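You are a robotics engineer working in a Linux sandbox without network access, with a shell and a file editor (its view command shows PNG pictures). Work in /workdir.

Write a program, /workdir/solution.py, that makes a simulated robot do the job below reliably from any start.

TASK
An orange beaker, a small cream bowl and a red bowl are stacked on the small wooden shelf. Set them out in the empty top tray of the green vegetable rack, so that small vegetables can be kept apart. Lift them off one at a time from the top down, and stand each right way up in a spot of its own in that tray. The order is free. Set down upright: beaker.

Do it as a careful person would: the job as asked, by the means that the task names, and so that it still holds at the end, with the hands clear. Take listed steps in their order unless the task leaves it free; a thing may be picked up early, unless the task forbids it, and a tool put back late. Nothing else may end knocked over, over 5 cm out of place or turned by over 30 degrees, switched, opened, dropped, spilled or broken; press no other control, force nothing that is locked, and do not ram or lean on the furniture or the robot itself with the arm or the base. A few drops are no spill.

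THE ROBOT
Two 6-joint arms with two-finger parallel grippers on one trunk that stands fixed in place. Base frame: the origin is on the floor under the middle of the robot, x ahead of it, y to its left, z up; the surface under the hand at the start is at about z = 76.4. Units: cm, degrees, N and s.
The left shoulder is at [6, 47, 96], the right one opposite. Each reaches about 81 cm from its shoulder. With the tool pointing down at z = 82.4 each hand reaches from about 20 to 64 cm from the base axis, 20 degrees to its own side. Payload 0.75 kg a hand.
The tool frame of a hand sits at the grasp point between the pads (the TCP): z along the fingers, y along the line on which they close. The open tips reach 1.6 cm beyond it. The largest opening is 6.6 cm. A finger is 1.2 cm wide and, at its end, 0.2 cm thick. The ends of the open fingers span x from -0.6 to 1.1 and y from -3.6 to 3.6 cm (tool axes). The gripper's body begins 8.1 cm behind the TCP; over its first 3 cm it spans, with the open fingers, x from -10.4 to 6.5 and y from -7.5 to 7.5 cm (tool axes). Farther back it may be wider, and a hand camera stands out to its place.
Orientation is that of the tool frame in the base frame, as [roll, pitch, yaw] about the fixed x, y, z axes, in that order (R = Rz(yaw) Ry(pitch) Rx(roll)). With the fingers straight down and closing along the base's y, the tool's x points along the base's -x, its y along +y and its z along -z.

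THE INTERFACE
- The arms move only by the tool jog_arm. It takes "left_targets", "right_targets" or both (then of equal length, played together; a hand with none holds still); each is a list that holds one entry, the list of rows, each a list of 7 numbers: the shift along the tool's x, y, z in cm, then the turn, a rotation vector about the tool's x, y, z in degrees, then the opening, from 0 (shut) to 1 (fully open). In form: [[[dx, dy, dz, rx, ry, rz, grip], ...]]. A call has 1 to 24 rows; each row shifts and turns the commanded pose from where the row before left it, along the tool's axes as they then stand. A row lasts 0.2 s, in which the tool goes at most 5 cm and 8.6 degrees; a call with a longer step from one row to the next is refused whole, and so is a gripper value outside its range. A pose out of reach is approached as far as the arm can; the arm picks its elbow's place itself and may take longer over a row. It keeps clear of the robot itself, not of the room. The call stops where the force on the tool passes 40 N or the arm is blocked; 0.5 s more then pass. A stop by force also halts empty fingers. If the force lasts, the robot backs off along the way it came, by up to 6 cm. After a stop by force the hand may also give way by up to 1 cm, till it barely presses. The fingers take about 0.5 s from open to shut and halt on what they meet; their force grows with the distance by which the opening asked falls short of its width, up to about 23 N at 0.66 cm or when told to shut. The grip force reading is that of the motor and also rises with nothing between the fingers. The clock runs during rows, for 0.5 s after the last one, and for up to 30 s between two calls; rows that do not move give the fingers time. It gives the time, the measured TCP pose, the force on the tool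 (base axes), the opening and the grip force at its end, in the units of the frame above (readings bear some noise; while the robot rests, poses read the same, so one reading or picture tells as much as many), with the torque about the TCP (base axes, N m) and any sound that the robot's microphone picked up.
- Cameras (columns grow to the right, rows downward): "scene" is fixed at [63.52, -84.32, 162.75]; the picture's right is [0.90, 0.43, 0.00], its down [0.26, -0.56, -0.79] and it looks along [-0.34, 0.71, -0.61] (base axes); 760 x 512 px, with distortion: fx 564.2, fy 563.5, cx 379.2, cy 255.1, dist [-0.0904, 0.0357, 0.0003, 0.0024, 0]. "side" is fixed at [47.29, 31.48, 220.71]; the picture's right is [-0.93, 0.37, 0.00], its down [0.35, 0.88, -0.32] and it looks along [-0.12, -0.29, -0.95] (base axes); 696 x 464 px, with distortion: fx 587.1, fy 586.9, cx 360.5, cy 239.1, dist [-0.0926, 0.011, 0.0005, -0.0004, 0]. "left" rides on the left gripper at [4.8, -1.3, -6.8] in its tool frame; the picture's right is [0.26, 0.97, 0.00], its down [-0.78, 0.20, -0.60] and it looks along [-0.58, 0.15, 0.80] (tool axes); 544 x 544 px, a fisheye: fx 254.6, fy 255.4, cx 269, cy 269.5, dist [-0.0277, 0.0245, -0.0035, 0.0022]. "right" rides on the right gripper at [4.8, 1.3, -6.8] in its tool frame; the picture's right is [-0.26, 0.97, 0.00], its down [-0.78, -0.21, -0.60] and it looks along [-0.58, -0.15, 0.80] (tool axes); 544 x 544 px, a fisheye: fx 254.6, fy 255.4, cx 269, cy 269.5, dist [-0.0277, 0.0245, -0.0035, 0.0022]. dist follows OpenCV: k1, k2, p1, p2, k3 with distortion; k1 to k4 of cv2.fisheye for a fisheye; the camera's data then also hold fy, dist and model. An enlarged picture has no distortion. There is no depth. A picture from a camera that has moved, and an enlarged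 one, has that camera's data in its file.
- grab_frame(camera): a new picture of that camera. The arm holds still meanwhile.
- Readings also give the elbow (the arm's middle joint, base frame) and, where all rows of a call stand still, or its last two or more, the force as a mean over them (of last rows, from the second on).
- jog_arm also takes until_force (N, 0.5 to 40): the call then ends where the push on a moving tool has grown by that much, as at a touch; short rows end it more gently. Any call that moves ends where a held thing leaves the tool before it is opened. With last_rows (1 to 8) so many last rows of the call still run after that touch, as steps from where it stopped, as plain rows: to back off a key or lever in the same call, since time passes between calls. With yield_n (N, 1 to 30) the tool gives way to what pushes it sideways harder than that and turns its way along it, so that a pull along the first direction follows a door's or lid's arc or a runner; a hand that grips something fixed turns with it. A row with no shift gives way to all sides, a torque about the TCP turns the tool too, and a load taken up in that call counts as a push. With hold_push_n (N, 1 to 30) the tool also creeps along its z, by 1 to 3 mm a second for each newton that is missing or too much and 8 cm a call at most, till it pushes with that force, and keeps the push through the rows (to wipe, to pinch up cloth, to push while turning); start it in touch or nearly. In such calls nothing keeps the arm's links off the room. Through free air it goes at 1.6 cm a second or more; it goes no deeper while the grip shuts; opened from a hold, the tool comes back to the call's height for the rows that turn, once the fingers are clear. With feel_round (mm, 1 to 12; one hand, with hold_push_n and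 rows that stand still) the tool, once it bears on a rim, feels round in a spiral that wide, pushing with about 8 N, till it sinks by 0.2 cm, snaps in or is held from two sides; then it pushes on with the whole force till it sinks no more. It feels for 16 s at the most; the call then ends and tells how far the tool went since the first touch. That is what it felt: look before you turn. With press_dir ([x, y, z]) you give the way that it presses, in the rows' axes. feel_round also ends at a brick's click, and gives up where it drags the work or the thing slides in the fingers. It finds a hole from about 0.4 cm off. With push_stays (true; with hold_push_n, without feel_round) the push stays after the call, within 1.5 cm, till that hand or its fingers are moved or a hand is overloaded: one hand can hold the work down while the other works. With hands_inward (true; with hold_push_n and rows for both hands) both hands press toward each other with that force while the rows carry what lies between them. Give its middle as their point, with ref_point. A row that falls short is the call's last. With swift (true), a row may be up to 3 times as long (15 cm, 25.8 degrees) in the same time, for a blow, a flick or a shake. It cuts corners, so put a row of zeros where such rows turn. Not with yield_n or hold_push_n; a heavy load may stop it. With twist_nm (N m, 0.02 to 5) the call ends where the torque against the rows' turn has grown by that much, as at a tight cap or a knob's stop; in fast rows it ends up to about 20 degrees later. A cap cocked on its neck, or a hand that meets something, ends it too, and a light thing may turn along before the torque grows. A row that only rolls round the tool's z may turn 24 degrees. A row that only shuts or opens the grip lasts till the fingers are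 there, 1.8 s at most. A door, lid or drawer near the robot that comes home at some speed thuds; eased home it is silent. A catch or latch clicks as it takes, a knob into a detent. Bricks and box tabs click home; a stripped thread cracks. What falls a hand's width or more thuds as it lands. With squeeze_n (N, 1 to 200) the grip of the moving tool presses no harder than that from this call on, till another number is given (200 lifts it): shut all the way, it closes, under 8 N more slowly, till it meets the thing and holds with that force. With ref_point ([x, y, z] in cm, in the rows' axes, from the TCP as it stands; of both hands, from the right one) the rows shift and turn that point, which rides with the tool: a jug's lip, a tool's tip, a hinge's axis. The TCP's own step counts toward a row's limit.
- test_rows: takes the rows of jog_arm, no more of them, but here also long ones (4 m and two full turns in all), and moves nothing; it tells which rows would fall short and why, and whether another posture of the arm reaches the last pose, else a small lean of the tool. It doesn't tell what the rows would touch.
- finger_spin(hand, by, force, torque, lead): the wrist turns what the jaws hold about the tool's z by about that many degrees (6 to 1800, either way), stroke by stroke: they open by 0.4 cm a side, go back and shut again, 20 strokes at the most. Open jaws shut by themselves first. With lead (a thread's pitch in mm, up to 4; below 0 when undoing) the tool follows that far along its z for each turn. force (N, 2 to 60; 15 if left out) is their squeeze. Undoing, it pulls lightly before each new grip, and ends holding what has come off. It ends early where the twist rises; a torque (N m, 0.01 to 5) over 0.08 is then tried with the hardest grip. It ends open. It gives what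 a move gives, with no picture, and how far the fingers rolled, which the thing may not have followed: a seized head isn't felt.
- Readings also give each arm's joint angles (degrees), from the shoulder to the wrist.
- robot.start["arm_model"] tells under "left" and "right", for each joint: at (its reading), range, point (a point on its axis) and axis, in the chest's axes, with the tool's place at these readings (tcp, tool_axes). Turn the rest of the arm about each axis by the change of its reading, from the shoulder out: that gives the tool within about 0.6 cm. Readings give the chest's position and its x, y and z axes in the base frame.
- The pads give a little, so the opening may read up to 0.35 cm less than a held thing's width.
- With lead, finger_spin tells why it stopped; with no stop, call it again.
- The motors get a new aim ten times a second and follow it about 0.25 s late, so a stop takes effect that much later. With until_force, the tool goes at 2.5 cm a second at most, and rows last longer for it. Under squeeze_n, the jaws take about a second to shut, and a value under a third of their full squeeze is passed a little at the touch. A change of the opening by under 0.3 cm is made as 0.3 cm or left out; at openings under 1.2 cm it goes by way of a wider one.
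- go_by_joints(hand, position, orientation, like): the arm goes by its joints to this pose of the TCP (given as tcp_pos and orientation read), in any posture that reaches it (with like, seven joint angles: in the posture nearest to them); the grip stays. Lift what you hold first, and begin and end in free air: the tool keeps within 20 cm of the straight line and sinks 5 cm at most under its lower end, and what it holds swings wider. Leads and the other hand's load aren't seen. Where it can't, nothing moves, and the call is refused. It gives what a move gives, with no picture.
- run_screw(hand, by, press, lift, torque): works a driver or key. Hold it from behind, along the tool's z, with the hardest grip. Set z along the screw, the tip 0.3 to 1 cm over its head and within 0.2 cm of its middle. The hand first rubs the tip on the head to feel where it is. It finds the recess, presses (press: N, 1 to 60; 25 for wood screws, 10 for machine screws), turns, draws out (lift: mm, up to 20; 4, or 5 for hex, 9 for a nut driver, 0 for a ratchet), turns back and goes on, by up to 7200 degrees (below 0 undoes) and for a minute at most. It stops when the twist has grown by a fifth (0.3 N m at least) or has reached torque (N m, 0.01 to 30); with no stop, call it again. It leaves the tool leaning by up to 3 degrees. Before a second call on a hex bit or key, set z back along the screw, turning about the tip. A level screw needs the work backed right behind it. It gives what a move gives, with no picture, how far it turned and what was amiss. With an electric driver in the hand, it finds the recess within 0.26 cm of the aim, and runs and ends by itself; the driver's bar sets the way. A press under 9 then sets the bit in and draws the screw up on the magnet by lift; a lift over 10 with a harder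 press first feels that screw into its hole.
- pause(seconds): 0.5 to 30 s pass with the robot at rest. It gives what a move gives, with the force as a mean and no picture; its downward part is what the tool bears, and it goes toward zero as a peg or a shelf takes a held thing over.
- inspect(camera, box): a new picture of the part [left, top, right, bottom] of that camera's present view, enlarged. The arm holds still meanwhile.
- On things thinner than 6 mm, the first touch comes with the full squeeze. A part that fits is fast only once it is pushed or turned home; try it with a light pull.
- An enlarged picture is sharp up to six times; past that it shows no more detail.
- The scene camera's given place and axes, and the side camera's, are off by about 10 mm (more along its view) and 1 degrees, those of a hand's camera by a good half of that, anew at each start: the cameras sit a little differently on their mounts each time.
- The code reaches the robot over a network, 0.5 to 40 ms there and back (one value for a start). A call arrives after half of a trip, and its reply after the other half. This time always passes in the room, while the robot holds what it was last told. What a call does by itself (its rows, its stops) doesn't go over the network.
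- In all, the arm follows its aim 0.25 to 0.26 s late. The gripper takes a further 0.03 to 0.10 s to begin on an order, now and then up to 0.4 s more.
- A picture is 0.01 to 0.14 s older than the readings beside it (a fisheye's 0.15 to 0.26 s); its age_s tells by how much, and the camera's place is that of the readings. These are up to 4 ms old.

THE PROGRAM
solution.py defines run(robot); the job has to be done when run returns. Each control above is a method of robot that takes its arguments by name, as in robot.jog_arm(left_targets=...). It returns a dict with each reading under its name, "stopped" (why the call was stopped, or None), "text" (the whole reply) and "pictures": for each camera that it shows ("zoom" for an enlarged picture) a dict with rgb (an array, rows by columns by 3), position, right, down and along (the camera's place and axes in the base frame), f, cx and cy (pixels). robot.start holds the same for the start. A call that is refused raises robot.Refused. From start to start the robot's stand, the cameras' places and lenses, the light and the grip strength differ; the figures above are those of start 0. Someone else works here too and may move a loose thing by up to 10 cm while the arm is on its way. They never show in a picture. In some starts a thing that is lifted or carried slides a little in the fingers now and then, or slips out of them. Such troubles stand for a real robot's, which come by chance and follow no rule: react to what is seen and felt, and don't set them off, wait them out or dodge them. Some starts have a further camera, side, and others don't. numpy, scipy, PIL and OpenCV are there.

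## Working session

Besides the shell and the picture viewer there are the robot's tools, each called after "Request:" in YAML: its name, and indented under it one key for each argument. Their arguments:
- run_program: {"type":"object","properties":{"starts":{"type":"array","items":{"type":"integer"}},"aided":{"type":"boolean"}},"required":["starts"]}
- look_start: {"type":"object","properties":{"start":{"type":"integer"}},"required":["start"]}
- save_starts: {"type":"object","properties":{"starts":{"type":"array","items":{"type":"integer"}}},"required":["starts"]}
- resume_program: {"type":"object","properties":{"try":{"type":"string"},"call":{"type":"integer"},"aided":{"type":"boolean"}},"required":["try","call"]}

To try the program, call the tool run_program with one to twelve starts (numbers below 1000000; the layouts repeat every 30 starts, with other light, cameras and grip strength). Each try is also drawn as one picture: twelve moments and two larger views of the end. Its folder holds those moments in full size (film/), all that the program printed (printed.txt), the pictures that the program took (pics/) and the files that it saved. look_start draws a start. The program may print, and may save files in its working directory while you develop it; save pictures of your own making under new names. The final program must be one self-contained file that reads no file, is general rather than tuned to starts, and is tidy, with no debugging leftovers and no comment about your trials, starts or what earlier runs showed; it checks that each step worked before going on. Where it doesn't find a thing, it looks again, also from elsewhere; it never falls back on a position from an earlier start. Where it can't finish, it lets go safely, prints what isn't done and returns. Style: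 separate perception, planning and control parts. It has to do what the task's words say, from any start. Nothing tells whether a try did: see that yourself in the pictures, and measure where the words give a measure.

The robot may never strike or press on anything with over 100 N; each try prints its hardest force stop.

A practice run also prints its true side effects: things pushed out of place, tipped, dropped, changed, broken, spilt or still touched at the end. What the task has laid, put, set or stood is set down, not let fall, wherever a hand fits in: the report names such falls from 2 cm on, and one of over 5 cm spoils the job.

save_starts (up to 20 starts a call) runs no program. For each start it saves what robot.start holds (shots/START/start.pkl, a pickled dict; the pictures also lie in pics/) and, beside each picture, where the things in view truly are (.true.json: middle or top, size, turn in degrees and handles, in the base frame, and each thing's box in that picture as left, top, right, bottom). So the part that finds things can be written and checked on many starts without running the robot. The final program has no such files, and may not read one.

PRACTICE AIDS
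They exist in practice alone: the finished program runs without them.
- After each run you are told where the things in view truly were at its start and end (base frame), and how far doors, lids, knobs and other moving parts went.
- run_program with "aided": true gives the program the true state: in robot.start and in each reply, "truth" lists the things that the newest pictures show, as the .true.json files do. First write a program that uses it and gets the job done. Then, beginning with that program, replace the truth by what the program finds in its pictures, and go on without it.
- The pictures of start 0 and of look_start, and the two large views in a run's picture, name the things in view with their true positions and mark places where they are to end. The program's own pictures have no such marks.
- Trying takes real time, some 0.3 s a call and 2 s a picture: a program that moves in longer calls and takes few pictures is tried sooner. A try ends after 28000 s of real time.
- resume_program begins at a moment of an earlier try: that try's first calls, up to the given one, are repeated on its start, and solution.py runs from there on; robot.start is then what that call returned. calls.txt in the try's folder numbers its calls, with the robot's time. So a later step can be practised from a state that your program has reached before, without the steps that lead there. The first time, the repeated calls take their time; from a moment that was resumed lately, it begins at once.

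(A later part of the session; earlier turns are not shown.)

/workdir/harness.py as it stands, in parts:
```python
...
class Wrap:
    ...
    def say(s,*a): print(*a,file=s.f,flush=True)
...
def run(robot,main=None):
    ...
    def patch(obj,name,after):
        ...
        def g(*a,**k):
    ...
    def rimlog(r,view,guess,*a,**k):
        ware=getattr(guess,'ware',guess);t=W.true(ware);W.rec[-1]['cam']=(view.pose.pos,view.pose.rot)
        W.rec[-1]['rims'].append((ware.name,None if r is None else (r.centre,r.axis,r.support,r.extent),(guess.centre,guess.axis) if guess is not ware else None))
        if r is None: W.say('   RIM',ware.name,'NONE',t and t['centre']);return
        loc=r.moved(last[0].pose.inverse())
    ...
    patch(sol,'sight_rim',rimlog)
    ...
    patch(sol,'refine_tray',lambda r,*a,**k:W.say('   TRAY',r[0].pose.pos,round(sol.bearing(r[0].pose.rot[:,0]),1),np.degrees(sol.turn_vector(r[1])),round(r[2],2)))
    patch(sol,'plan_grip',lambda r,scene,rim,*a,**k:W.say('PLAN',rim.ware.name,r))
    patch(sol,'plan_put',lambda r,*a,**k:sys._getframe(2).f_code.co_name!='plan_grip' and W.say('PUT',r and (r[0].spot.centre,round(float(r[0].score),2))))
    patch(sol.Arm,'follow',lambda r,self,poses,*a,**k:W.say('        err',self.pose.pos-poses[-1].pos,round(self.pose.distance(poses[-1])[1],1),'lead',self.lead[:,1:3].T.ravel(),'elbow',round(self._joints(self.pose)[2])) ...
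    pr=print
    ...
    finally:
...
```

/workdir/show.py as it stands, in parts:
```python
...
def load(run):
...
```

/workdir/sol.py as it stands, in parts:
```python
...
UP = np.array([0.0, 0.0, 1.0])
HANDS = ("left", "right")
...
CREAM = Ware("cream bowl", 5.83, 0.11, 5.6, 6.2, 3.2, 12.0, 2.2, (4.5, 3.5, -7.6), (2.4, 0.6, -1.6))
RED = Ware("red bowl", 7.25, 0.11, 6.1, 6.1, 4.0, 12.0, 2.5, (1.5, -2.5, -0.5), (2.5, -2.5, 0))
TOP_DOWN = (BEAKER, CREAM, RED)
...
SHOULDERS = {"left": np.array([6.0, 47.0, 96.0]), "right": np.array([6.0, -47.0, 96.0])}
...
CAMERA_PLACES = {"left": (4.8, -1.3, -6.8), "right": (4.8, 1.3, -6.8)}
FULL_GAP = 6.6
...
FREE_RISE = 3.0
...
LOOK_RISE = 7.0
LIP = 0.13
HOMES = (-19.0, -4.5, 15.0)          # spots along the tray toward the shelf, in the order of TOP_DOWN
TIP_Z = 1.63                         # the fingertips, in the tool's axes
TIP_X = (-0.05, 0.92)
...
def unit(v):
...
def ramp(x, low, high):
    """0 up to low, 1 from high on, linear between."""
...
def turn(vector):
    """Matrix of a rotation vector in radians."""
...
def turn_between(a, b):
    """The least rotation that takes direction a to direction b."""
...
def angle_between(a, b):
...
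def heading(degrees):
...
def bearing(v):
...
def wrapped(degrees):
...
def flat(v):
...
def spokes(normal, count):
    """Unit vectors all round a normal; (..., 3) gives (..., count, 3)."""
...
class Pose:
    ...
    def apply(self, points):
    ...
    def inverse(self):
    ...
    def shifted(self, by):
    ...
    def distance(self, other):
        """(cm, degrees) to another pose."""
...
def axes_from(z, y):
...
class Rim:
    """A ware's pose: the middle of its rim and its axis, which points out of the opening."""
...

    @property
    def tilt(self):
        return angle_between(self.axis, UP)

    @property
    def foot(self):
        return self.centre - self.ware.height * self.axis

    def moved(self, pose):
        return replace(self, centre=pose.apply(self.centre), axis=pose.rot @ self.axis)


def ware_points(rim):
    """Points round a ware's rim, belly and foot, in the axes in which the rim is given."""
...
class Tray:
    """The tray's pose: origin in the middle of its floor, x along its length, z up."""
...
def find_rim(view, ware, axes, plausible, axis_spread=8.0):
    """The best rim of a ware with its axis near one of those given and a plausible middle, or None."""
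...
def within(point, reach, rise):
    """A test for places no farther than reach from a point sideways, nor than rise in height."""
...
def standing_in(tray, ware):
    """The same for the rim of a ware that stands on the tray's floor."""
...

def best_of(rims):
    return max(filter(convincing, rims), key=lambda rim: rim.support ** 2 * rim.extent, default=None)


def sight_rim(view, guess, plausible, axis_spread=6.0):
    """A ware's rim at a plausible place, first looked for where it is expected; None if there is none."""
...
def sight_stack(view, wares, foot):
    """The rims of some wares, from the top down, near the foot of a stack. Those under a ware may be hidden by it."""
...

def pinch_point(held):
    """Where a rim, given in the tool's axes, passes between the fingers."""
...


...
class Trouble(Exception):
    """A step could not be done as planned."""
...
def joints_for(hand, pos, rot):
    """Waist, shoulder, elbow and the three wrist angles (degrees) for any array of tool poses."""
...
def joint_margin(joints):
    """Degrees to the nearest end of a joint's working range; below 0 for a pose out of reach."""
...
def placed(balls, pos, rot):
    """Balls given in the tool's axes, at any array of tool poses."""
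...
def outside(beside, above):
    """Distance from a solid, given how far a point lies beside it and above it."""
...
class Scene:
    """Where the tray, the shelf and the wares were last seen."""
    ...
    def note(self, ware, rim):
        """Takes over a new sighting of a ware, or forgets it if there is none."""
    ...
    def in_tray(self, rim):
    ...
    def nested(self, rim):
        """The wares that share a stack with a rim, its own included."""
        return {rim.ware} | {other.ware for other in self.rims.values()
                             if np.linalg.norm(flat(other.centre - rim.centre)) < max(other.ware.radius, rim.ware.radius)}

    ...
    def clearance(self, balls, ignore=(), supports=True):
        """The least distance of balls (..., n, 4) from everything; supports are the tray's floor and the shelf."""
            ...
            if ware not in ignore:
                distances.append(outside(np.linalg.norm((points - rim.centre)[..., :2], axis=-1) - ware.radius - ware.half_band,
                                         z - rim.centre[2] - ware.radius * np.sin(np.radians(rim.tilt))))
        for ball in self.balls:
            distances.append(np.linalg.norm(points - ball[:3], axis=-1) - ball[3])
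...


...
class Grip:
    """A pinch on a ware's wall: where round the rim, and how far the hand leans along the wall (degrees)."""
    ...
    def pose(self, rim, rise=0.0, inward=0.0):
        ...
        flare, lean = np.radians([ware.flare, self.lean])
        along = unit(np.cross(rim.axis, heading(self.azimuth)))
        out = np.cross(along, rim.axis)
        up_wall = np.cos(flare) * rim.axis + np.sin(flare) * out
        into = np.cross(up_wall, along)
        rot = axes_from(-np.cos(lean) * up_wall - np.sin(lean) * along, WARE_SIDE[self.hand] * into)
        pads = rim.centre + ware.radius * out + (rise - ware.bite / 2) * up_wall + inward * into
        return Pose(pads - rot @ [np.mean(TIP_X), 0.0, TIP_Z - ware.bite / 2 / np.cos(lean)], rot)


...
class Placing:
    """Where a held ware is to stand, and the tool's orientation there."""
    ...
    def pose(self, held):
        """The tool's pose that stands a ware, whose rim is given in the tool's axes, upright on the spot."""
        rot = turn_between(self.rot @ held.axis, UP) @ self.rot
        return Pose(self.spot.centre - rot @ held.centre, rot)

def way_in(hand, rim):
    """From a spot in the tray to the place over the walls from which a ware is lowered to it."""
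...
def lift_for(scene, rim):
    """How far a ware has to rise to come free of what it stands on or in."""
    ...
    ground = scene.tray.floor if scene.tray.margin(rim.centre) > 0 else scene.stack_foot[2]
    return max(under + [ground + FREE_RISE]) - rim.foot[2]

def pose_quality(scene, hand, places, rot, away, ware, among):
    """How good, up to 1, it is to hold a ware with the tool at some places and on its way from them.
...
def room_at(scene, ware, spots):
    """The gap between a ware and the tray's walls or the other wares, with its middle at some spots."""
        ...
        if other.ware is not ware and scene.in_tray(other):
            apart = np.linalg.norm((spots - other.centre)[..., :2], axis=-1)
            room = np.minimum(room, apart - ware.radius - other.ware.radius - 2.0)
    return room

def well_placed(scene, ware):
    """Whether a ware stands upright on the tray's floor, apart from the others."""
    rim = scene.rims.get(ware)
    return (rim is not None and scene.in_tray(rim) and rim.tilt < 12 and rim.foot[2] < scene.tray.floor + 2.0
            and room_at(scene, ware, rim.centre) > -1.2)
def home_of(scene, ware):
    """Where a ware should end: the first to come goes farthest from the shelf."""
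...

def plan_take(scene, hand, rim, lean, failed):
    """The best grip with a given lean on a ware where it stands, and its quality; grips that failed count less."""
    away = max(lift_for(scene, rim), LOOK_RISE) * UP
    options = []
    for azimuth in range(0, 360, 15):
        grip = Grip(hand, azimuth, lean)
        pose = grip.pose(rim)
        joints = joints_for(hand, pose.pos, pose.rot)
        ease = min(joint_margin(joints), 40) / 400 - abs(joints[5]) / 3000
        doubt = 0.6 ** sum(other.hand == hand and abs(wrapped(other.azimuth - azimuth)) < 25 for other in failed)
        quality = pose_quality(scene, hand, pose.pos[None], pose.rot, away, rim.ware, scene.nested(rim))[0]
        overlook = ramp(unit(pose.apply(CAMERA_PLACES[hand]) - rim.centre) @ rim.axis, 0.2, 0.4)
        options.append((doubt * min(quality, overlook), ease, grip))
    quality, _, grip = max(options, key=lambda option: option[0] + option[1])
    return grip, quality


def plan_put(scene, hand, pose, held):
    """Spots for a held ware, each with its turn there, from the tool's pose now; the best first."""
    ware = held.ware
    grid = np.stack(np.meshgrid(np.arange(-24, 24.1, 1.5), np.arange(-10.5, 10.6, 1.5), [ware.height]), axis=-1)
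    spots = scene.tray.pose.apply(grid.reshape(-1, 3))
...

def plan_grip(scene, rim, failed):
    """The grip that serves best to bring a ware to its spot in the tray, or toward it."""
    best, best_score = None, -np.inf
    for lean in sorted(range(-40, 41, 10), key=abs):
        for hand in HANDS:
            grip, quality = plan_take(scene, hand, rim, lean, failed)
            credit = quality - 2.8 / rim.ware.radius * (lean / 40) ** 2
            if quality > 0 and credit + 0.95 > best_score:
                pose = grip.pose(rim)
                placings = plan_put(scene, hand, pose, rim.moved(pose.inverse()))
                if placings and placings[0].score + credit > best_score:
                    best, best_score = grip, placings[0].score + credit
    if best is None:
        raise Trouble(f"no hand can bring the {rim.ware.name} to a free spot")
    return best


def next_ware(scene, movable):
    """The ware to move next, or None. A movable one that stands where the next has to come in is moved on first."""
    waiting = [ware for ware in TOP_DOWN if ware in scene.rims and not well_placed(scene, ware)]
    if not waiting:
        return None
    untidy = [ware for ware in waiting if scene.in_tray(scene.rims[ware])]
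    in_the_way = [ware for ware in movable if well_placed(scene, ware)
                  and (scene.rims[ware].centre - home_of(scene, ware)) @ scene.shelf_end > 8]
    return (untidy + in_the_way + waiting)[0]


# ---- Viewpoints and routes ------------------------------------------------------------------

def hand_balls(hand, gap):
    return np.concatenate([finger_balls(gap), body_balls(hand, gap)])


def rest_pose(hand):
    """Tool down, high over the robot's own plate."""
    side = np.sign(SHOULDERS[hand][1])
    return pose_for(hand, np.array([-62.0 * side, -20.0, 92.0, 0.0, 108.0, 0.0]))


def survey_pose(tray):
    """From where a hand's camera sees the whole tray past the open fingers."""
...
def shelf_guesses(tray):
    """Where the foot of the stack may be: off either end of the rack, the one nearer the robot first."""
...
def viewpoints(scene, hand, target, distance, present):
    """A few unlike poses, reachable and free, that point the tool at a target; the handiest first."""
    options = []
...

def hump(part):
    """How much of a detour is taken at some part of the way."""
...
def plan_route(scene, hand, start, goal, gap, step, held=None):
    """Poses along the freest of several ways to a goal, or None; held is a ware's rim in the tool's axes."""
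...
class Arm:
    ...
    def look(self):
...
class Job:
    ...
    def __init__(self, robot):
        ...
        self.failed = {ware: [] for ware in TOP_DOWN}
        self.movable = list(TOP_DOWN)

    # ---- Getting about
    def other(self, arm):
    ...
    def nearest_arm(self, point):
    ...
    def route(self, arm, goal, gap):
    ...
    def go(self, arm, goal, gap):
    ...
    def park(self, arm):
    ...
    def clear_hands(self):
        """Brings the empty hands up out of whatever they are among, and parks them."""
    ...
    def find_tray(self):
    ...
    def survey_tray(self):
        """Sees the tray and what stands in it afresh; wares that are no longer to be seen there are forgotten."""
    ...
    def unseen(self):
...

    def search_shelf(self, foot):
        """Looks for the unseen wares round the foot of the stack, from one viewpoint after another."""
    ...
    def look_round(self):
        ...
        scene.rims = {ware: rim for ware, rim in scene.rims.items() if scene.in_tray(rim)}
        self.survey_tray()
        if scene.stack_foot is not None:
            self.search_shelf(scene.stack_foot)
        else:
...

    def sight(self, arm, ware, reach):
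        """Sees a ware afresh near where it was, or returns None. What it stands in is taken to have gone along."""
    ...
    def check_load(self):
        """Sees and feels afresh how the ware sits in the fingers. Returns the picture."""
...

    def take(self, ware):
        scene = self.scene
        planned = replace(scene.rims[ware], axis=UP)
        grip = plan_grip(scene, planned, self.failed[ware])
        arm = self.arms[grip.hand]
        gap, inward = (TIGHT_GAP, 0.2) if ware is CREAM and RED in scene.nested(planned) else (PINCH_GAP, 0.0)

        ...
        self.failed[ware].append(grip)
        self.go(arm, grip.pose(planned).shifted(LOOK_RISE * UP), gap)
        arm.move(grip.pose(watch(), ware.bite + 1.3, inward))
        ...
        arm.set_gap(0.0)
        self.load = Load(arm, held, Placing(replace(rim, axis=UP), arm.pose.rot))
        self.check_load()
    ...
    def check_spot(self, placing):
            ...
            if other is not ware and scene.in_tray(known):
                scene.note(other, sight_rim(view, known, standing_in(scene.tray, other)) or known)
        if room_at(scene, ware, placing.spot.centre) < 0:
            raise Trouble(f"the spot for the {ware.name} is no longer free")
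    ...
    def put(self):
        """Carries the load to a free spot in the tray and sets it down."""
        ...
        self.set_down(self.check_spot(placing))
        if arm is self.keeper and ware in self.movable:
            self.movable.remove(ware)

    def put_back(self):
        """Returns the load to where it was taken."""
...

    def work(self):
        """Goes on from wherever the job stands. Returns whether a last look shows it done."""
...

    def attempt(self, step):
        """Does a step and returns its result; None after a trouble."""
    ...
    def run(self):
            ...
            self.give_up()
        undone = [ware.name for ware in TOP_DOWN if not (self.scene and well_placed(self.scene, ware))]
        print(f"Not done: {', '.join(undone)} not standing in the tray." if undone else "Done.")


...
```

```bash
cd /workdir && grep -B12 -A6 "^PLAN beaker Grip(hand='right', azimuth=135" runs/020_start11/log.txt | grep -v "rows 1 \|err" | sed 's/  */ /g' | cut -c1-200; grep -A3 "TRAY \[ 41.26 -26.85" runs/020_start11/log.txt| sed 's/  */ /g' | cut -c1-200; cat > moved.py <<'EOF'
# what the other person moved: jumps of a standing ware far from both hands
import glob,pickle,sys,numpy as np
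for f in sorted(glob.glob('runs/'+sys.argv[1]+'/log.pkl')):
    last={};out=[]
    for r in pickle.load(open(f,'rb')):
        for t in r['truth'] or []:
            if t['name'] not in ('beaker','enamel bowl'): continue
            w='bea' if t['name']=='beaker' else 'red' if max(t['size'][:2])>13.4 else 'cre';c=np.array(t['centre'])
            if w in last and abs(c[2]-last[w][2])<0.11 and 2<np.linalg.norm(c-last[w])<13 and t['tilt']==0: out.append(f"#{r['n']} {w} {last[w][:2]}{'S' if c[2]>86 else ''} by {(c-last[w])[:2].round(1)}")
            last[w]=c
    if out: print(f[5:16],' | '.join(out))
EOF
python3 moved.py '0[12]*' | cut -c1-200
```

```text
 #198 grab_frame right pic 62
 RIM cream bowl [ 42.05 -30.94 81.96] tilt 1.5 sup 1.00 ext 0.50 pinch [ 0.53 0.14 -0.51] [-0.04 -0.23 -0.97] true [ 42.2 -30.7 79.3] tilt 2
 #199 t245 right rows 3 p [ 39.88 -25.81 81.45] gap 2.2 gf 0.0 F [-1.6 -1.3 -0.3] 
 #200 grab_frame right pic 63
 RIM cream bowl [ 42.21 -30.9 81.86] tilt 1.3 sup 0.99 ext 0.69 pinch [ 0.34 0.1 -0.51] [-0.08 -0.26 -0.96] true [ 42.3 -30.7 79.2] tilt 0
 #201 t247 right rows 8 p [ 39.94 -25.71 85.79] gap 2.2 gf 0.1 F [-1.2 -2.3 -9.8] 
 #202 grab_frame right pic 64
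 RIM cream bowl [ 42.07 -30.94 81.86] tilt 1.4 sup 0.99 ext 0.78 pinch [0.34 1.19 3.72] [-0.08 -0.26 -0.96] true [ 42.3 -30.7 79.2] tilt 0
PLAN beaker Grip(hand='right', azimuth=135, lean=10)
 #203 t251 right rows 10 p [ 46.45 -49.04 90.7 ] gap 2.2 gf 0.1 F [-14.6 2.3 -1.2] 
 #204 grab_frame right pic 65
 RIM beaker [ 44.15 -46.32 86.74] tilt 1.5 sup 1.00 ext 0.69 pinch [0.39 0.21 3.96] [-0.2 -0.05 -0.98] true [ 44.3 -46.1 81.4] tilt 0
PRINT Trouble: the beaker has been moved
 #205 t253 right rows 3 p [ 46.48 -49.05 90.71] gap 2.2 gf 0.0 F [-5.6 1.6 1. ] 
 TRAY [ 41.26 -26.85 76.41] 91.1 [-0.11 -0.9 0. ] 11.2
 RIM beaker [ 48.59 -52.03 84.8 ] tilt 1.0 sup 0.60 ext 0.39 pinch [ 4.84 -22.91 6.09] [ 0. -0.24 -0.97] true [ 44.3 -46.1 81.4] tilt 0
 #179 t231 right rows 2 p [ 39.29 -26.11 84.77] gap 0.3 gf 33.1 F [12.4 11.1 -3.8] 
 err [0.06 0.02 0.09] 0.4 lead [-0.95 0.99 -0.54 0.09] elbow 108
012_start0/ #45 bea [ 37.8 -11.8] by [ 0.9 -3.2] | #47 bea [ 38.7 -15. ] by [ 1.7 -5.4]
013_start6/ #64 bea [ 36.4 -12.1] by [-3.4 -7.3]
013_start7/ #105 cre [41.9 -6.5] by [-2.9 -8.9]
014_start14 #59 bea [35.9 -9.3] by [ 1.5 -5.4] | #61 bea [ 37.4 -14.7] by [ 1.  -3.4]
014_start25 #44 bea [35.8 -2.2] by [ 7.1 -2.1]
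015_start26 #116 cre [ 38.7 -12.3] by [-4.6 -2.5]
015_start29 #45 bea [36.2 -6.9] by [ 8.  -0.6]
015_start30 #43 bea [ 36.  -11.6] by [ 0.3 -6.7]
018_start26 #37 bea [36.  -9.2] by [4.1 0.6] | #39 bea [40.1 -8.6] by [4.3 0.6]
018_start36 #199 red [39.1 12.4]S by [-1.6 -6.2]
019_start26 #51 bea [35.7 -8.7] by [ 6.2 -4.8]
019_start34 #126 cre [42.3 -5.5] by [-7.1 -7. ]
020_start11 #130 cre [ 38.1 -15.1] by [-0.1 -5.4] | #132 cre [ 38.  -20.5] by [-0.1 -2.2]
020_start14 #187 red [39. 18.]S by [2.2 5.7]
020_start22 #48 bea [36.7 -7. ] by [ 0.5 -4.3] | #50 bea [ 37.2 -11.3] by [ 0.6 -5.2]
020_start41 #137 cre [ 38.7 -14.7] by [-4.2  4.3]
```

```bash
cd /workdir && n=$(grep -B3 "TRAY \[ 41.26 -26.85" runs/020_start11/log.txt | grep -o "#[0-9]* grab" | tr -dc 0-9); echo $n; python3 show.py 020_start11 $n, 1.5; cat reg.py | head -40; cat fp.py | head -30
```

```text
178
"""reg.py RUNGLOB [thr]: rerun rim sighting on logged pictures: from the logged guess, from scratch, and for absent wares"""
from show import *
import time,os
from multiprocessing import Pool
np.set_printoptions(precision=2,suppress=True,linewidth=200)
def truth(r,w):
    for t in r['truth'] or []:
        if (t['name']=='beaker' and w is BEAKER) or (t['name']=='enamel bowl' and w is not BEAKER and (max(t['size'][:2])>13.4)==(w is RED)):
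            return np.array(t['centre'])+[0,0,w.height/2],t['tilt']
def one(d):
    cv2.setNumThreads(1);out=[]
    for r in load(d[5:]):
        v=view(r)
        for name,f,g in r['rims']:
            w=W[name];t=truth(r,w)
            if g is None: continue
            G=Rim(w,*g);ref=f[0] if f else (t[0] if t else None)
            present=ref is not None and np.linalg.norm(ref-G.centre)<12 and (t is None or t[1]<20)
            P=within(G.centre,20,4)
            b=find_rim(v,w,[G.axis],P,6.0)
            a=refine_rim(v,G,6.0,(10,6,3,2))
            def s(x): return (0,0,0) if x is None else (x.support,x.extent,np.linalg.norm(x.centre-ref) if present else 0)
            out.append((d[5:],r['n'],name,present,s(a),s(b)))
    return out
if __name__=='__main__':
    ds=[d for g in sys.argv[1].split(',') for d in sorted(glob.glob('runs/'+g)) if os.path.exists(d+'/log.pkl')];thr=float(sys.argv[2]) if len(sys.argv)>2 else .75
    R=sum(Pool(4).map(one,ds),[])
    for name in W:
        p=[x for x in R if x[2]==name and x[3]];n=[x for x in R if x[2]==name and not x[3]]
        if p: print(name,len(p),'best support pct',np.percentile([max(x[4][0],x[5][0]) for x in p],[0,5,25,50]),'scratch',np.percentile([x[5][0] for x in p],[0,5,25,50]),'extent',np.percentile([max(x[4][1],x[5][1]) for x in p],[0,5,50]),'| absent',len(n),np.sort([x[5][0] for x in n])[-4:])
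        for x in p:
            best=max(x[4],x[5],key=lambda s:s[0]**2*s[1])
            if x[5][0]<thr or best[2]>0.6: print('   ',x[0],x[1],np.array(x[4]),np.array(x[5]))
"""fp.py RUNGLOB [every]: false rims with high support anywhere at tray or shelf heights"""
from reg import *
def one(d):
    cv2.setNumThreads(1);out=[];rec=load(d[5:]);last={}
    for i,r in enumerate(rec):
        for w in TOP_DOWN:
            t=truth(r,w)
            if t: last[w]=t[0]
        if i%EV: continue
        v=view(r)
        for w in TOP_DOWN:
            P=lambda c:(abs(c[...,0]-42)<16)&(((abs(c[...,2]-76.4-w.height)<3)&(c[...,1]<5))|((abs(c[...,2]-86.5-w.stack_height)<6)&(c[...,1]>-5)))
            f=find_rim(v,w,[UP],P,6.0)
            if f and f.support>.45 and f.extent>.15 and w in last and np.linalg.norm(f.centre-last[w])>3.5: out.append((d[5:],r['n'],w.name,f.centre,last[w],round(f.tilt),round(f.support,2),round(f.extent,2)))
    return out
if __name__=='__main__':
    EV=int(sys.argv[2]) if len(sys.argv)>2 else 1
    ds=[d for g in sys.argv[1].split(',') for d in sorted(glob.glob('runs/'+g)) if os.path.exists(d+'/log.pkl')]
    for x in sum(Pool(2).map(one,ds),[]): print(*x)
```

View /workdir/v/a.png

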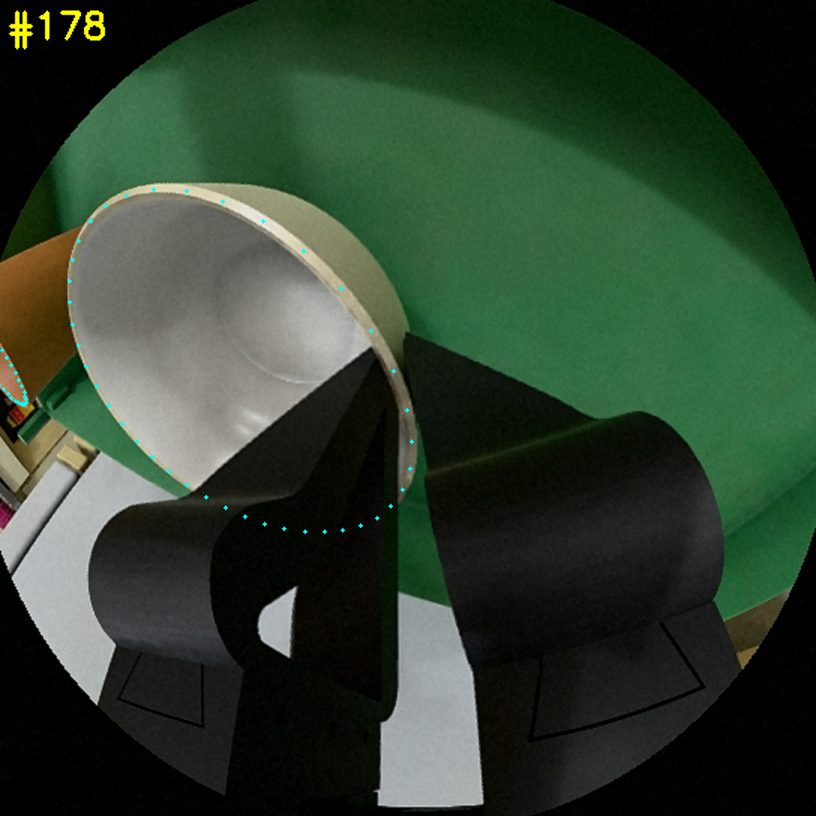

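```bash
cd /workdir && cat t15.py; cat show.py | head -40
```

```text
import time
from sol import *
np.set_printoptions(precision=1,suppress=True,linewidth=160)
for h in HANDS: print(rest_pose(h).pos)
for y0 in (13,18,23):
    S=Scene(Tray(Pose(np.array([42,y0-44,76.4]),turn(np.pi/2*UP))));S.stack_foot=np.array([39,y0,86.5])
    S.rims={w:Rim(w,np.array([39,y0,z]),UP) for w,z in zip(TOP_DOWN,(97.9,92.8,92.6))}
    print(y0)
    for k in range(8):
        w=next_ware(S,TOP_DOWN)
        if w is None: break
        t=time.time();r=S.rims[w];g=plan_grip(S,r,[]);h=g.hand
        P=g.pose(r);held=r.moved(P.inverse());T=plan_put(S,h,P,held)[0];Q=T.pose(held)
        print('  ',w.name,g,T.spot.centre,round(T.score,2),joints_for(h,P.pos,P.rot),joints_for(h,Q.pos,Q.rot),round(time.time()-t,1))
        t=time.time();path=plan_route(S,h,P.shifted(lift_for(S,r)*UP),Q.shifted(2.5*UP if S.in_tray(r) else way_in(h,T.spot)),0.2,2.0,held)
        print('      route',len(path),'foot z',np.array([held.moved(p).foot[2] for p in path[::3]]),round(time.time()-t,1))
        S.rims[w]=T.spot
        plan_route(S,h,Q.shifted(4.5*UP),rest_pose(h) if h=='left' else survey_pose(S.tray),6.6,3.0)
"""show.py RUN first last [scale] : hand pictures of a run with the fitted rims"""
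import sys,pickle,glob,numpy as np,cv2
from sol import *
from mont import mont
def load(run):
    rec=pickle.load(open(glob.glob(f'runs/{run}')[0]+'/log.pkl','rb'));g={}
    for r in rec:
        if r['hand'] not in g: g[r['hand']]=white_gains(r['pic']['rgb'])
        r['gains']=g[r['hand']]
    return rec
def view(r):
    v=View(r['pic'],r['gains']);v.pose=Pose(*r['cam']);T=Pose(*r['tool'])
    for side in(-1,1):
        v.hide(T.apply(finger_hull(side,r['gap'])));v.hide(T.apply(finger_root(side,r['gap'])))
    return v
W={w.name:w for w in TOP_DOWN}
def draw(r):
    v=view(r);im=v.rgb.copy()
    for name,f,g in r['rims']:
        if f:
            for p in v.project(f[0]+W[name].radius*spokes(f[1],40)): cv2.circle(im,tuple(np.rint(p).astype(int)),1,(0,255,255),-1)
    cv2.putText(im,f"#{r['n']}",(5,25),0,.8,(255,255,0),2);return im
if __name__=='__main__':
    rec=load(sys.argv[1])
    if ',' in sys.argv[2]: sel=[r for r in rec if r['n'] in map(int,sys.argv[2].strip(',').split(','))];sc=float(sys.argv[3]) if len(sys.argv)>3 else .7
    else: sel=[r for r in rec if int(sys.argv[2])<=r['n']<=int(sys.argv[3])];sc=float(sys.argv[4]) if len(sys.argv)>4 else .7
    mont([draw(r) for r in sel],min(len(sel),int(1600/(544*sc))),'v/a.png',sc)
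```

View /workdir/start0/pics/000_side.png

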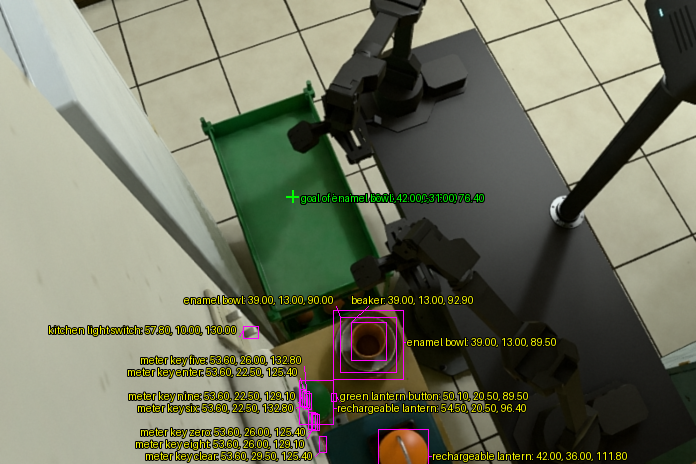

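View /workdir/start0/pics/000_scene.png

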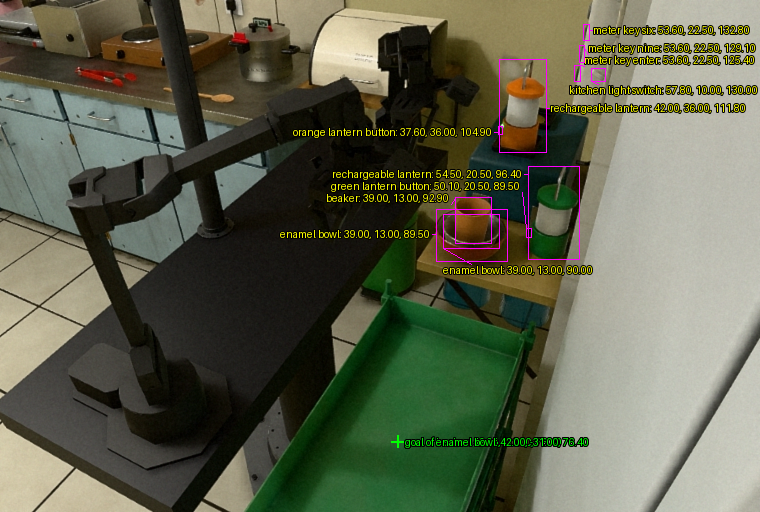

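```bash
cd /workdir && cp -r src src_bak3 && python3 - <<'EOF'
def edit(f,*pairs):
    s=open(f).read()
    for a,b in pairs:
        if isinstance(a,tuple): a=s[s.index(a[0]):s.index(a[1])]
        assert s.count(a)==1,(f,a)
        s=s.replace(a,b)
    open(f,'w').write(s)
edit('src/00_head.py',
('''    @property
    def foot(self):
        return self.centre - self.ware.height * self.axis
''','''    @property
    def middle(self):
        return self.centre - self.ware.height / 2 * self.axis

    @property
    def bottom(self):
        """The height of the ware's lowest point."""
        return float(ware_points(self)[:, 2].min())

    def steadied(self):
        """Taken as upright unless it clearly leans."""
        return self if self.tilt > UPRIGHT else replace(self, axis=UP)
'''),
("LIP = 0.13\n","LIP = 0.13\nUPRIGHT = 12.0\n"))
edit('src/10_perception.py',
('''def pinch_point(held):''','''def sight_fallen(view, ware, ground):
    """The rim of a ware that leans or lies on its side near a point on the ground; None if there is none."""
    axes = [np.cos(tilt) * UP + np.sin(tilt) * spoke for tilt in np.radians([20, 40, 60, 80, 95])
            for spoke in spokes(UP, round(18 * np.sin(tilt)))]
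    rim = find_rim(view, ware, axes, within(ground + 7.0 * UP, 25.0, 6.0), 12.0)
    return rim if plain(rim) else None


def pinch_point(held):'''),
('''def best_of(rims):''','''def plain(rim):
    """Whether so much of a rim shows that its place is beyond doubt."""
    return rim is not None and rim.support > 0.8 and rim.extent > 0.5


def best_of(rims):'''))
edit('src/20_planning.py',
("np.linalg.norm(flat(other.centre - rim.centre)) < max(","np.linalg.norm(flat(other.middle - rim.middle)) < max("),
(("                distances.append(outside(np.linalg.norm((points - rim.centre)","        for ball in self.balls:"),
'''                along = (points - rim.middle) @ rim.axis
                beside = np.linalg.norm(points - rim.middle - along[..., None] * rim.axis, axis=-1)
                distances.append(outside(beside - ware.radius - ware.half_band, np.abs(along) - ware.height / 2))
'''),
('''        along = unit(np.cross(rim.axis, heading(self.azimuth)))
        out = np.cross(along, rim.axis)
''','''        bite = ware.bite * min(1.0, np.cos(lean) / np.cos(np.radians(30)))
        out = turn_between(UP, rim.axis) @ heading(self.azimuth)
        along = np.cross(rim.axis, out)
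'''),
("(rise - ware.bite / 2) * up_wall","(rise - bite / 2) * up_wall"),
("TIP_Z - ware.bite / 2 / np.cos(lean)], rot)\n",'''TIP_Z - bite / 2 / np.cos(lean)], rot)

    def lookout(self, rim):
        """The pose from which the hand has a close look before it goes for the rim."""
        return self.pose(rim).shifted(LOOK_RISE * unit(rim.axis + 0.5 * UP))
'''),
('''that stands a ware, whose rim is given in the tool's axes, upright on the spot."""
        rot = turn_between(self.rot @ held.axis, UP) @ self.rot''','''that stands a ware, whose rim is given in the tool's axes, on the spot."""
        rot = turn_between(self.rot @ held.axis, self.spot.axis) @ self.rot'''),
("[ground + FREE_RISE]) - rim.foot[2]","[ground + FREE_RISE]) - rim.bottom"),
('''            apart = np.linalg.norm((spots - other.centre)[..., :2], axis=-1)
            room = np.minimum(room, apart - ware.radius - other.ware.radius - 2.0)
''','''            apart = np.linalg.norm((spots - other.middle)[..., :2], axis=-1) - np.linalg.norm(flat(other.centre - other.middle))
            room = np.minimum(room, apart - ware.radius - other.ware.radius - 2.0)
'''),
("rim.tilt < 12 and rim.foot[2] < scene.tray.floor + 2.0","rim.tilt < UPRIGHT and rim.bottom < scene.tray.floor + 2.0"),
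(("def plan_take(","def plan_put("),'''def plan_take(scene, hand, rim, lean, failed):
    """The best grip with a given lean on a ware where it stands, and its quality; grips that failed count less."""
    among = scene.nested(rim) if rim.ware is CREAM else {rim.ware}
    options = []
    for azimuth in range(0, 360, 15):
        grip = Grip(hand, azimuth, lean)
        pose = grip.pose(rim)
        joints = joints_for(hand, pose.pos, pose.rot)
        high_side = (pose.pos - grip.pose(replace(rim, axis=UP)).pos)[2] / rim.ware.radius
        ease = min(joint_margin(joints), 40) / 400 - abs(joints[5]) / 3000 + 0.5 * high_side
        doubt = 0.6 ** sum(other.hand == hand and abs(wrapped(other.azimuth - azimuth)) < 25 for other in failed)
        quality = ramp(unit(pose.apply(CAMERA_PLACES[hand]) - rim.centre) @ rim.axis, 0.2, 0.4)
        for away in (grip.lookout(rim).pos - pose.pos, lift_for(scene, rim) * UP):
            if quality > 0:
                quality = min(quality, pose_quality(scene, hand, pose.pos[None], pose.rot, away, rim.ware, among)[0])
        options.append((doubt * quality, ease * (quality > 0), grip))
    quality, _, grip = max(options, key=lambda option: option[0] + option[1])
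    return grip, quality


'''),
(("def plan_grip(","# ---- Viewpoints and routes"),'''def plan_grip(scene, rim, failed):
    """The grip that serves best to bring a ware to its spot in the tray, or toward it; None if there is none."""
    best, best_score = None, -np.inf
    most = 40 if rim.tilt < 45 else 60
    for lean, hand in product(sorted(range(-most, most + 1, 10), key=abs), HANDS):
        handicap = 2.8 / rim.ware.radius * (lean / most) ** 2
        if 1.95 - handicap > best_score:
            grip, quality = plan_take(scene, hand, rim, lean, failed)
            if quality > 0 and quality + 0.95 - handicap > best_score:
                pose = grip.pose(rim)
                placings = plan_put(scene, hand, pose, rim.moved(pose.inverse()))
                if placings and quality + placings[0].score - handicap > best_score:
                    best, best_score = grip, quality + placings[0].score - handicap
    return best


def plan_move(scene, tidied, failed):
    """The ware to move next and the grip for it; tidied counts how often each has been brought toward its home.

    First come wares that stand badly in the tray, then those that stand where the next has to come in,
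    then the top of the stack. If that finds no room, the others are moved closer to their homes.
    """
    def astray(ware):
        return (scene.rims[ware].centre - home_of(scene, ware)) @ scene.shelf_end

    def on_top(ware):
        return ware is min(scene.nested(scene.rims[ware]), key=TOP_DOWN.index)

    waiting = [ware for ware in TOP_DOWN if not well_placed(scene, ware)]
    standing = sorted((ware for ware in TOP_DOWN if ware not in waiting), key=tidied.get)
    untidy = [ware for ware in waiting if scene.in_tray(scene.rims[ware])]
    in_the_way = [ware for ware in standing if tidied[ware] == 0 and astray(ware) > 5.0]
    spare = [ware for ware in standing if tidied[ware] < 3 and astray(ware) > 2.0]
    for ware in filter(on_top, dict.fromkeys(untidy + in_the_way + waiting + spare)):
        grip = plan_grip(scene, scene.rims[ware].steadied(), failed[ware])
        if grip:
            return ware, grip
    raise Trouble(f"no hand can bring the {waiting[0].name} to a free spot")


'''),
(('    """A few unlike poses','def hump('),'''    """A few poses, reachable and free, that point the tool at a target from unlike sides; the handiest first."""
    options = []
    for lean in (0, 15, 30, 45):
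        for side in (0, -45, 45, -90, 90, -135, 135) if lean else (0,):
            back = np.cos(np.radians(lean)) * UP + np.sin(np.radians(lean)) * heading(bearing(SHOULDERS[hand] - target) + side)
            for roll in range(0, 360, 30):
                pose = Pose(target + distance * back, axes_from(-back, heading(roll)))
                joints = joints_for(hand, pose.pos, pose.rot)
                if joint_margin(joints) > 3 and scene.clearance(placed(hand_balls(hand, FULL_GAP), pose.pos, pose.rot)) > 3:
                    options.append((lean + abs(side) / 10 + present.distance(pose)[1] / 6, pose))
    chosen = []
    for _, pose in sorted(options, key=lambda option: option[0]):
        if all(angle_between(pose.rot[:, 2], other.rot[:, 2]) > 35 for other in chosen):
            chosen.append(pose)
    return chosen


'''))
edit('src/40_job.py',
("        self.movable = list(TOP_DOWN)\n","        self.tidied = {ware: 0 for ware in TOP_DOWN}\n"),
(("    def search_shelf(","    def sight(self"),'''    def search(self, ground):
        """Looks for the unseen wares round a point on the shelf or the tray's floor, from one side after another."""
        scene, arm = self.scene, self.nearest_arm(ground)
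        for pose in viewpoints(scene, arm.hand, ground + 10 * UP, 15.0, arm.pose):
            if self.unseen() and self.route(arm, pose, FULL_GAP):
                self.go(arm, pose, FULL_GAP)
                view = arm.look()
                for rim in sight_stack(view, self.unseen(), ground):
                    scene.note(rim.ware, rim)
                for ware in self.unseen():
                    scene.note(ware, sight_fallen(view, ware, ground))

    def find_stack(self):
        scene = self.scene
        for scene.stack_foot in shelf_guesses(scene.tray):
            self.search(scene.stack_foot)
            if RED in scene.rims:
                scene.stack_foot = scene.rims[RED].centre - RED.height * UP
                return
        scene.stack_foot = None
        raise Trouble("the stack is not in sight")

    def look_round(self):
        """Finds everything afresh."""
        if self.scene is None:
            self.find_tray()
        scene = self.scene
        if scene.stack_foot is not None:
            self.clear_hands()
        self.park(self.keeper)
        scene.rims = {ware: rim for ware, rim in scene.rims.items() if scene.in_tray(rim)}
        self.survey_tray()
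        if scene.stack_foot is None:
            self.find_stack()
        for ground in (scene.stack_foot, *scene.tray.pose.pos + np.outer([13.0, -13.0], scene.shelf_end)):
            if self.unseen():
                self.park(self.other(self.nearest_arm(ground)))
                self.search(ground)
        self.insist_on_all()

    def insist_on_all(self):
        for ware in self.unseen():
            raise Trouble(f"the {ware.name} is not in sight")

'''),
('''    def take(self, ware):
        scene = self.scene
        planned = replace(scene.rims[ware], axis=UP)
        grip = plan_grip(scene, planned, self.failed[ware])
        arm = self.arms[grip.hand]
''','''    def take(self, ware, grip):
        scene, arm = self.scene, self.arms[grip.hand]
        planned = scene.rims[ware].steadied()
'''),
("grip.pose(planned).shifted(LOOK_RISE * UP)","grip.lookout(planned)"),
("Placing(replace(rim, axis=UP), arm.pose.rot)","Placing(rim.steadied(), arm.pose.rot)"),
('''                scene.note(other, sight_rim(view, known, standing_in(scene.tray, other)) or known)
''','''                seen = sight_rim(view, known, standing_in(scene.tray, other))
                scene.note(other, seen if plain(seen) else known)
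'''),
('''            self.survey_tray()
        inside = load.held.moved(arm.pose).foot[2] <''','''            self.survey_tray()
            self.insist_on_all()
        inside = load.held.moved(arm.pose).bottom <'''),
('''        if arm is self.keeper and ware in self.movable:
            self.movable.remove(ware)
''','''        self.tidied[ware] += arm is self.keeper
'''),
(("    def work(self):","    def attempt(self"),'''    def undone(self):
        return [ware for ware in TOP_DOWN if not (self.scene and well_placed(self.scene, ware))]

    def work(self):
        """Goes on from wherever the job stands. Returns whether a last look shows it done."""
        if self.load:
            self.load.setbacks += 1
            self.check_load()
            if self.load.setbacks < 3:
                self.put()
            else:
                self.put_back()
        self.look_round()
        if not self.undone():
            return True
        for _ in range(2 * len(TOP_DOWN)):
            if self.undone():
                self.take(*plan_move(self.scene, self.tidied, self.failed))
                self.put()
        return False

'''),
('''        undone = [ware.name for ware in TOP_DOWN if not (self.scene and well_placed(self.scene, ware))]
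        print(f"Not done: {', '.join(undone)} not standing in the tray." if undone else "Done.")
''','''        undone = ", ".join(ware.name for ware in self.undone())
        print(f"Not done: not seen standing apart in the tray: {undone}." if undone else "Done.")
'''))
edit('harness.py',
("    patch(sol,'plan_grip',lambda r,scene,rim,*a,**k:W.say('PLAN',rim.ware.name,r))\n","    patch(sol,'plan_grip',lambda r,scene,rim,*a,**k:W.say('PLAN',rim.ware.name,r))\n    patch(sol,'sight_fallen',lambda r,view,ware,g:(W.say('   FALLEN'),rimlog(r,view,ware)))\n"))
EOF
grep -n "\.foot\b\|\.foot\[" src/*.py; sh build.sh
cat > t16.py <<'EOF'
import time,sys
from sol import *
from multiprocessing import Pool
np.set_printoptions(precision=1,suppress=True,linewidth=160)
def play(y0,rng=None,verbose=False):
    S=Scene(Tray(Pose(np.array([42,y0-44,76.4]),turn(np.pi/2*UP))));S.stack_foot=np.array([39,y0,86.5])
    if rng: S.stack_foot=S.stack_foot+rng.normal(0,1,3)*[1,1,.4]
    S.rims={w:Rim(w,S.stack_foot+w.stack_height*UP,UP) for w in TOP_DOWN}
    tid={w:0 for w in TOP_DOWN};log=[];k=0;moved=0
    while not all(well_placed(S,w) for w in TOP_DOWN):
        k+=1
        if k>12: return 'LOOP',log
        t=time.time()
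        try: w,g=plan_move(S,tid,{w:[] for w in TOP_DOWN})
        except Trouble as e: return str(e),log
        r=S.rims[w];h=g.hand
        if rng and moved<2 and len(S.nested(r))==1 and rng.random()<0.4:
            for _ in range(50):
                c=r.centre+rng.uniform(5,10)*heading(rng.uniform(0,360));d=c-[39,y0,0]
                ok=room_at(S,w,c)>-1.7 if S.in_tray(r) else (d[0]>-6 and d[1]>-7 and d[1]<6.5 and np.hypot(d[0]-15.5,d[1]-7.5)>12)
                if ok: S.rims[w]=replace(r,centre=c);moved+=1;log.append(f'{w.name[:3]} moved to {c-[42,y0-44,0]}');break
            continue
        P=g.pose(r);held=r.moved(P.inverse());L=P.shifted(lift_for(S,r)*UP)
        if plan_route(S,h,rest_pose(h) if h=='left' else survey_pose(S.tray),g.lookout(r),6.6,3.0) is None: return 'no way to lookout',log
        for T in plan_put(S,h,L,held):
            Q=T.pose(held);path=plan_route(S,h,L,Q.shifted(3*UP if S.in_tray(r) else way_in(h,T.spot)),0.2,2.0,held)
            if path: break
        else: return 'no route',log+[str(g)]
        log.append(f'{w.name[:3]} {h[0]} az{g.azimuth} l{g.lean} -> {(T.spot.centre-S.tray.pose.pos)[:2]} s{T.score:.2f} t{time.time()-t:.1f}')
        S.rims[w]=T.spot;tid[w]+=h=='right'
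        if plan_route(S,h,Q.shifted(4.8*UP),rest_pose(h) if h=='left' else survey_pose(S.tray),6.6,3.0) is None: return 'no way back',log
    return 'ok',log
def one(seed): y0=(13,18,23)[seed%3];return (seed,y0)+play(y0,np.random.default_rng(seed))
if __name__=='__main__':
    for y0 in (13,18,23): print(y0,play(y0))
    R=Pool(4).map(one,range(int(sys.argv[1])))
    for r in R:
        if r[2]!='ok': print(r)
    print(sum(r[2]=='ok' for r in R),'of',len(R))
EOF
nproc; OMP_NUM_THREADS=1 timeout 560 python3 t16.py 90
```

```text
2
13 ('ok', ['bea l az150 l20 -> [-6.  19.5] s0.47 t1.3', 'bea r az210 l0 -> [ -0.  -19.5] s0.98 t2.3', 'cre r az285 l-30 -> [ 0.  -4.5] s0.92 t2.1', 'red r az270 l-20 -> [ 0. 15.] s0.98 t1.3'])
18 ('ok', ['bea l az225 l-10 -> [-4.5 19.5] s0.63 t0.9', 'bea r az180 l0 -> [ -0.  -19.5] s0.98 t2.3', 'cre l az210 l-10 -> [ 0. 18.] s0.42 t1.3', 'cre r az210 l0 -> [ 0.  -4.5] s1.00 t1.0', 'red l az210 l10 -> [ 0.  13.5] s0.64 t0.8'])
23 ('ok', ['bea l az225 l0 -> [-6.  19.5] s0.65 t1.1', 'bea r az210 l0 -> [ -0.  -19.5] s0.98 t2.1', 'cre l az210 l0 -> [ 0. 15.] s0.69 t1.0', 'cre r az195 l0 -> [ 0.  -4.5] s1.00 t1.0', 'red l az210 l0 -> [ 1.5 15. ] s0.92 t0.5'])
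90 of 90
```

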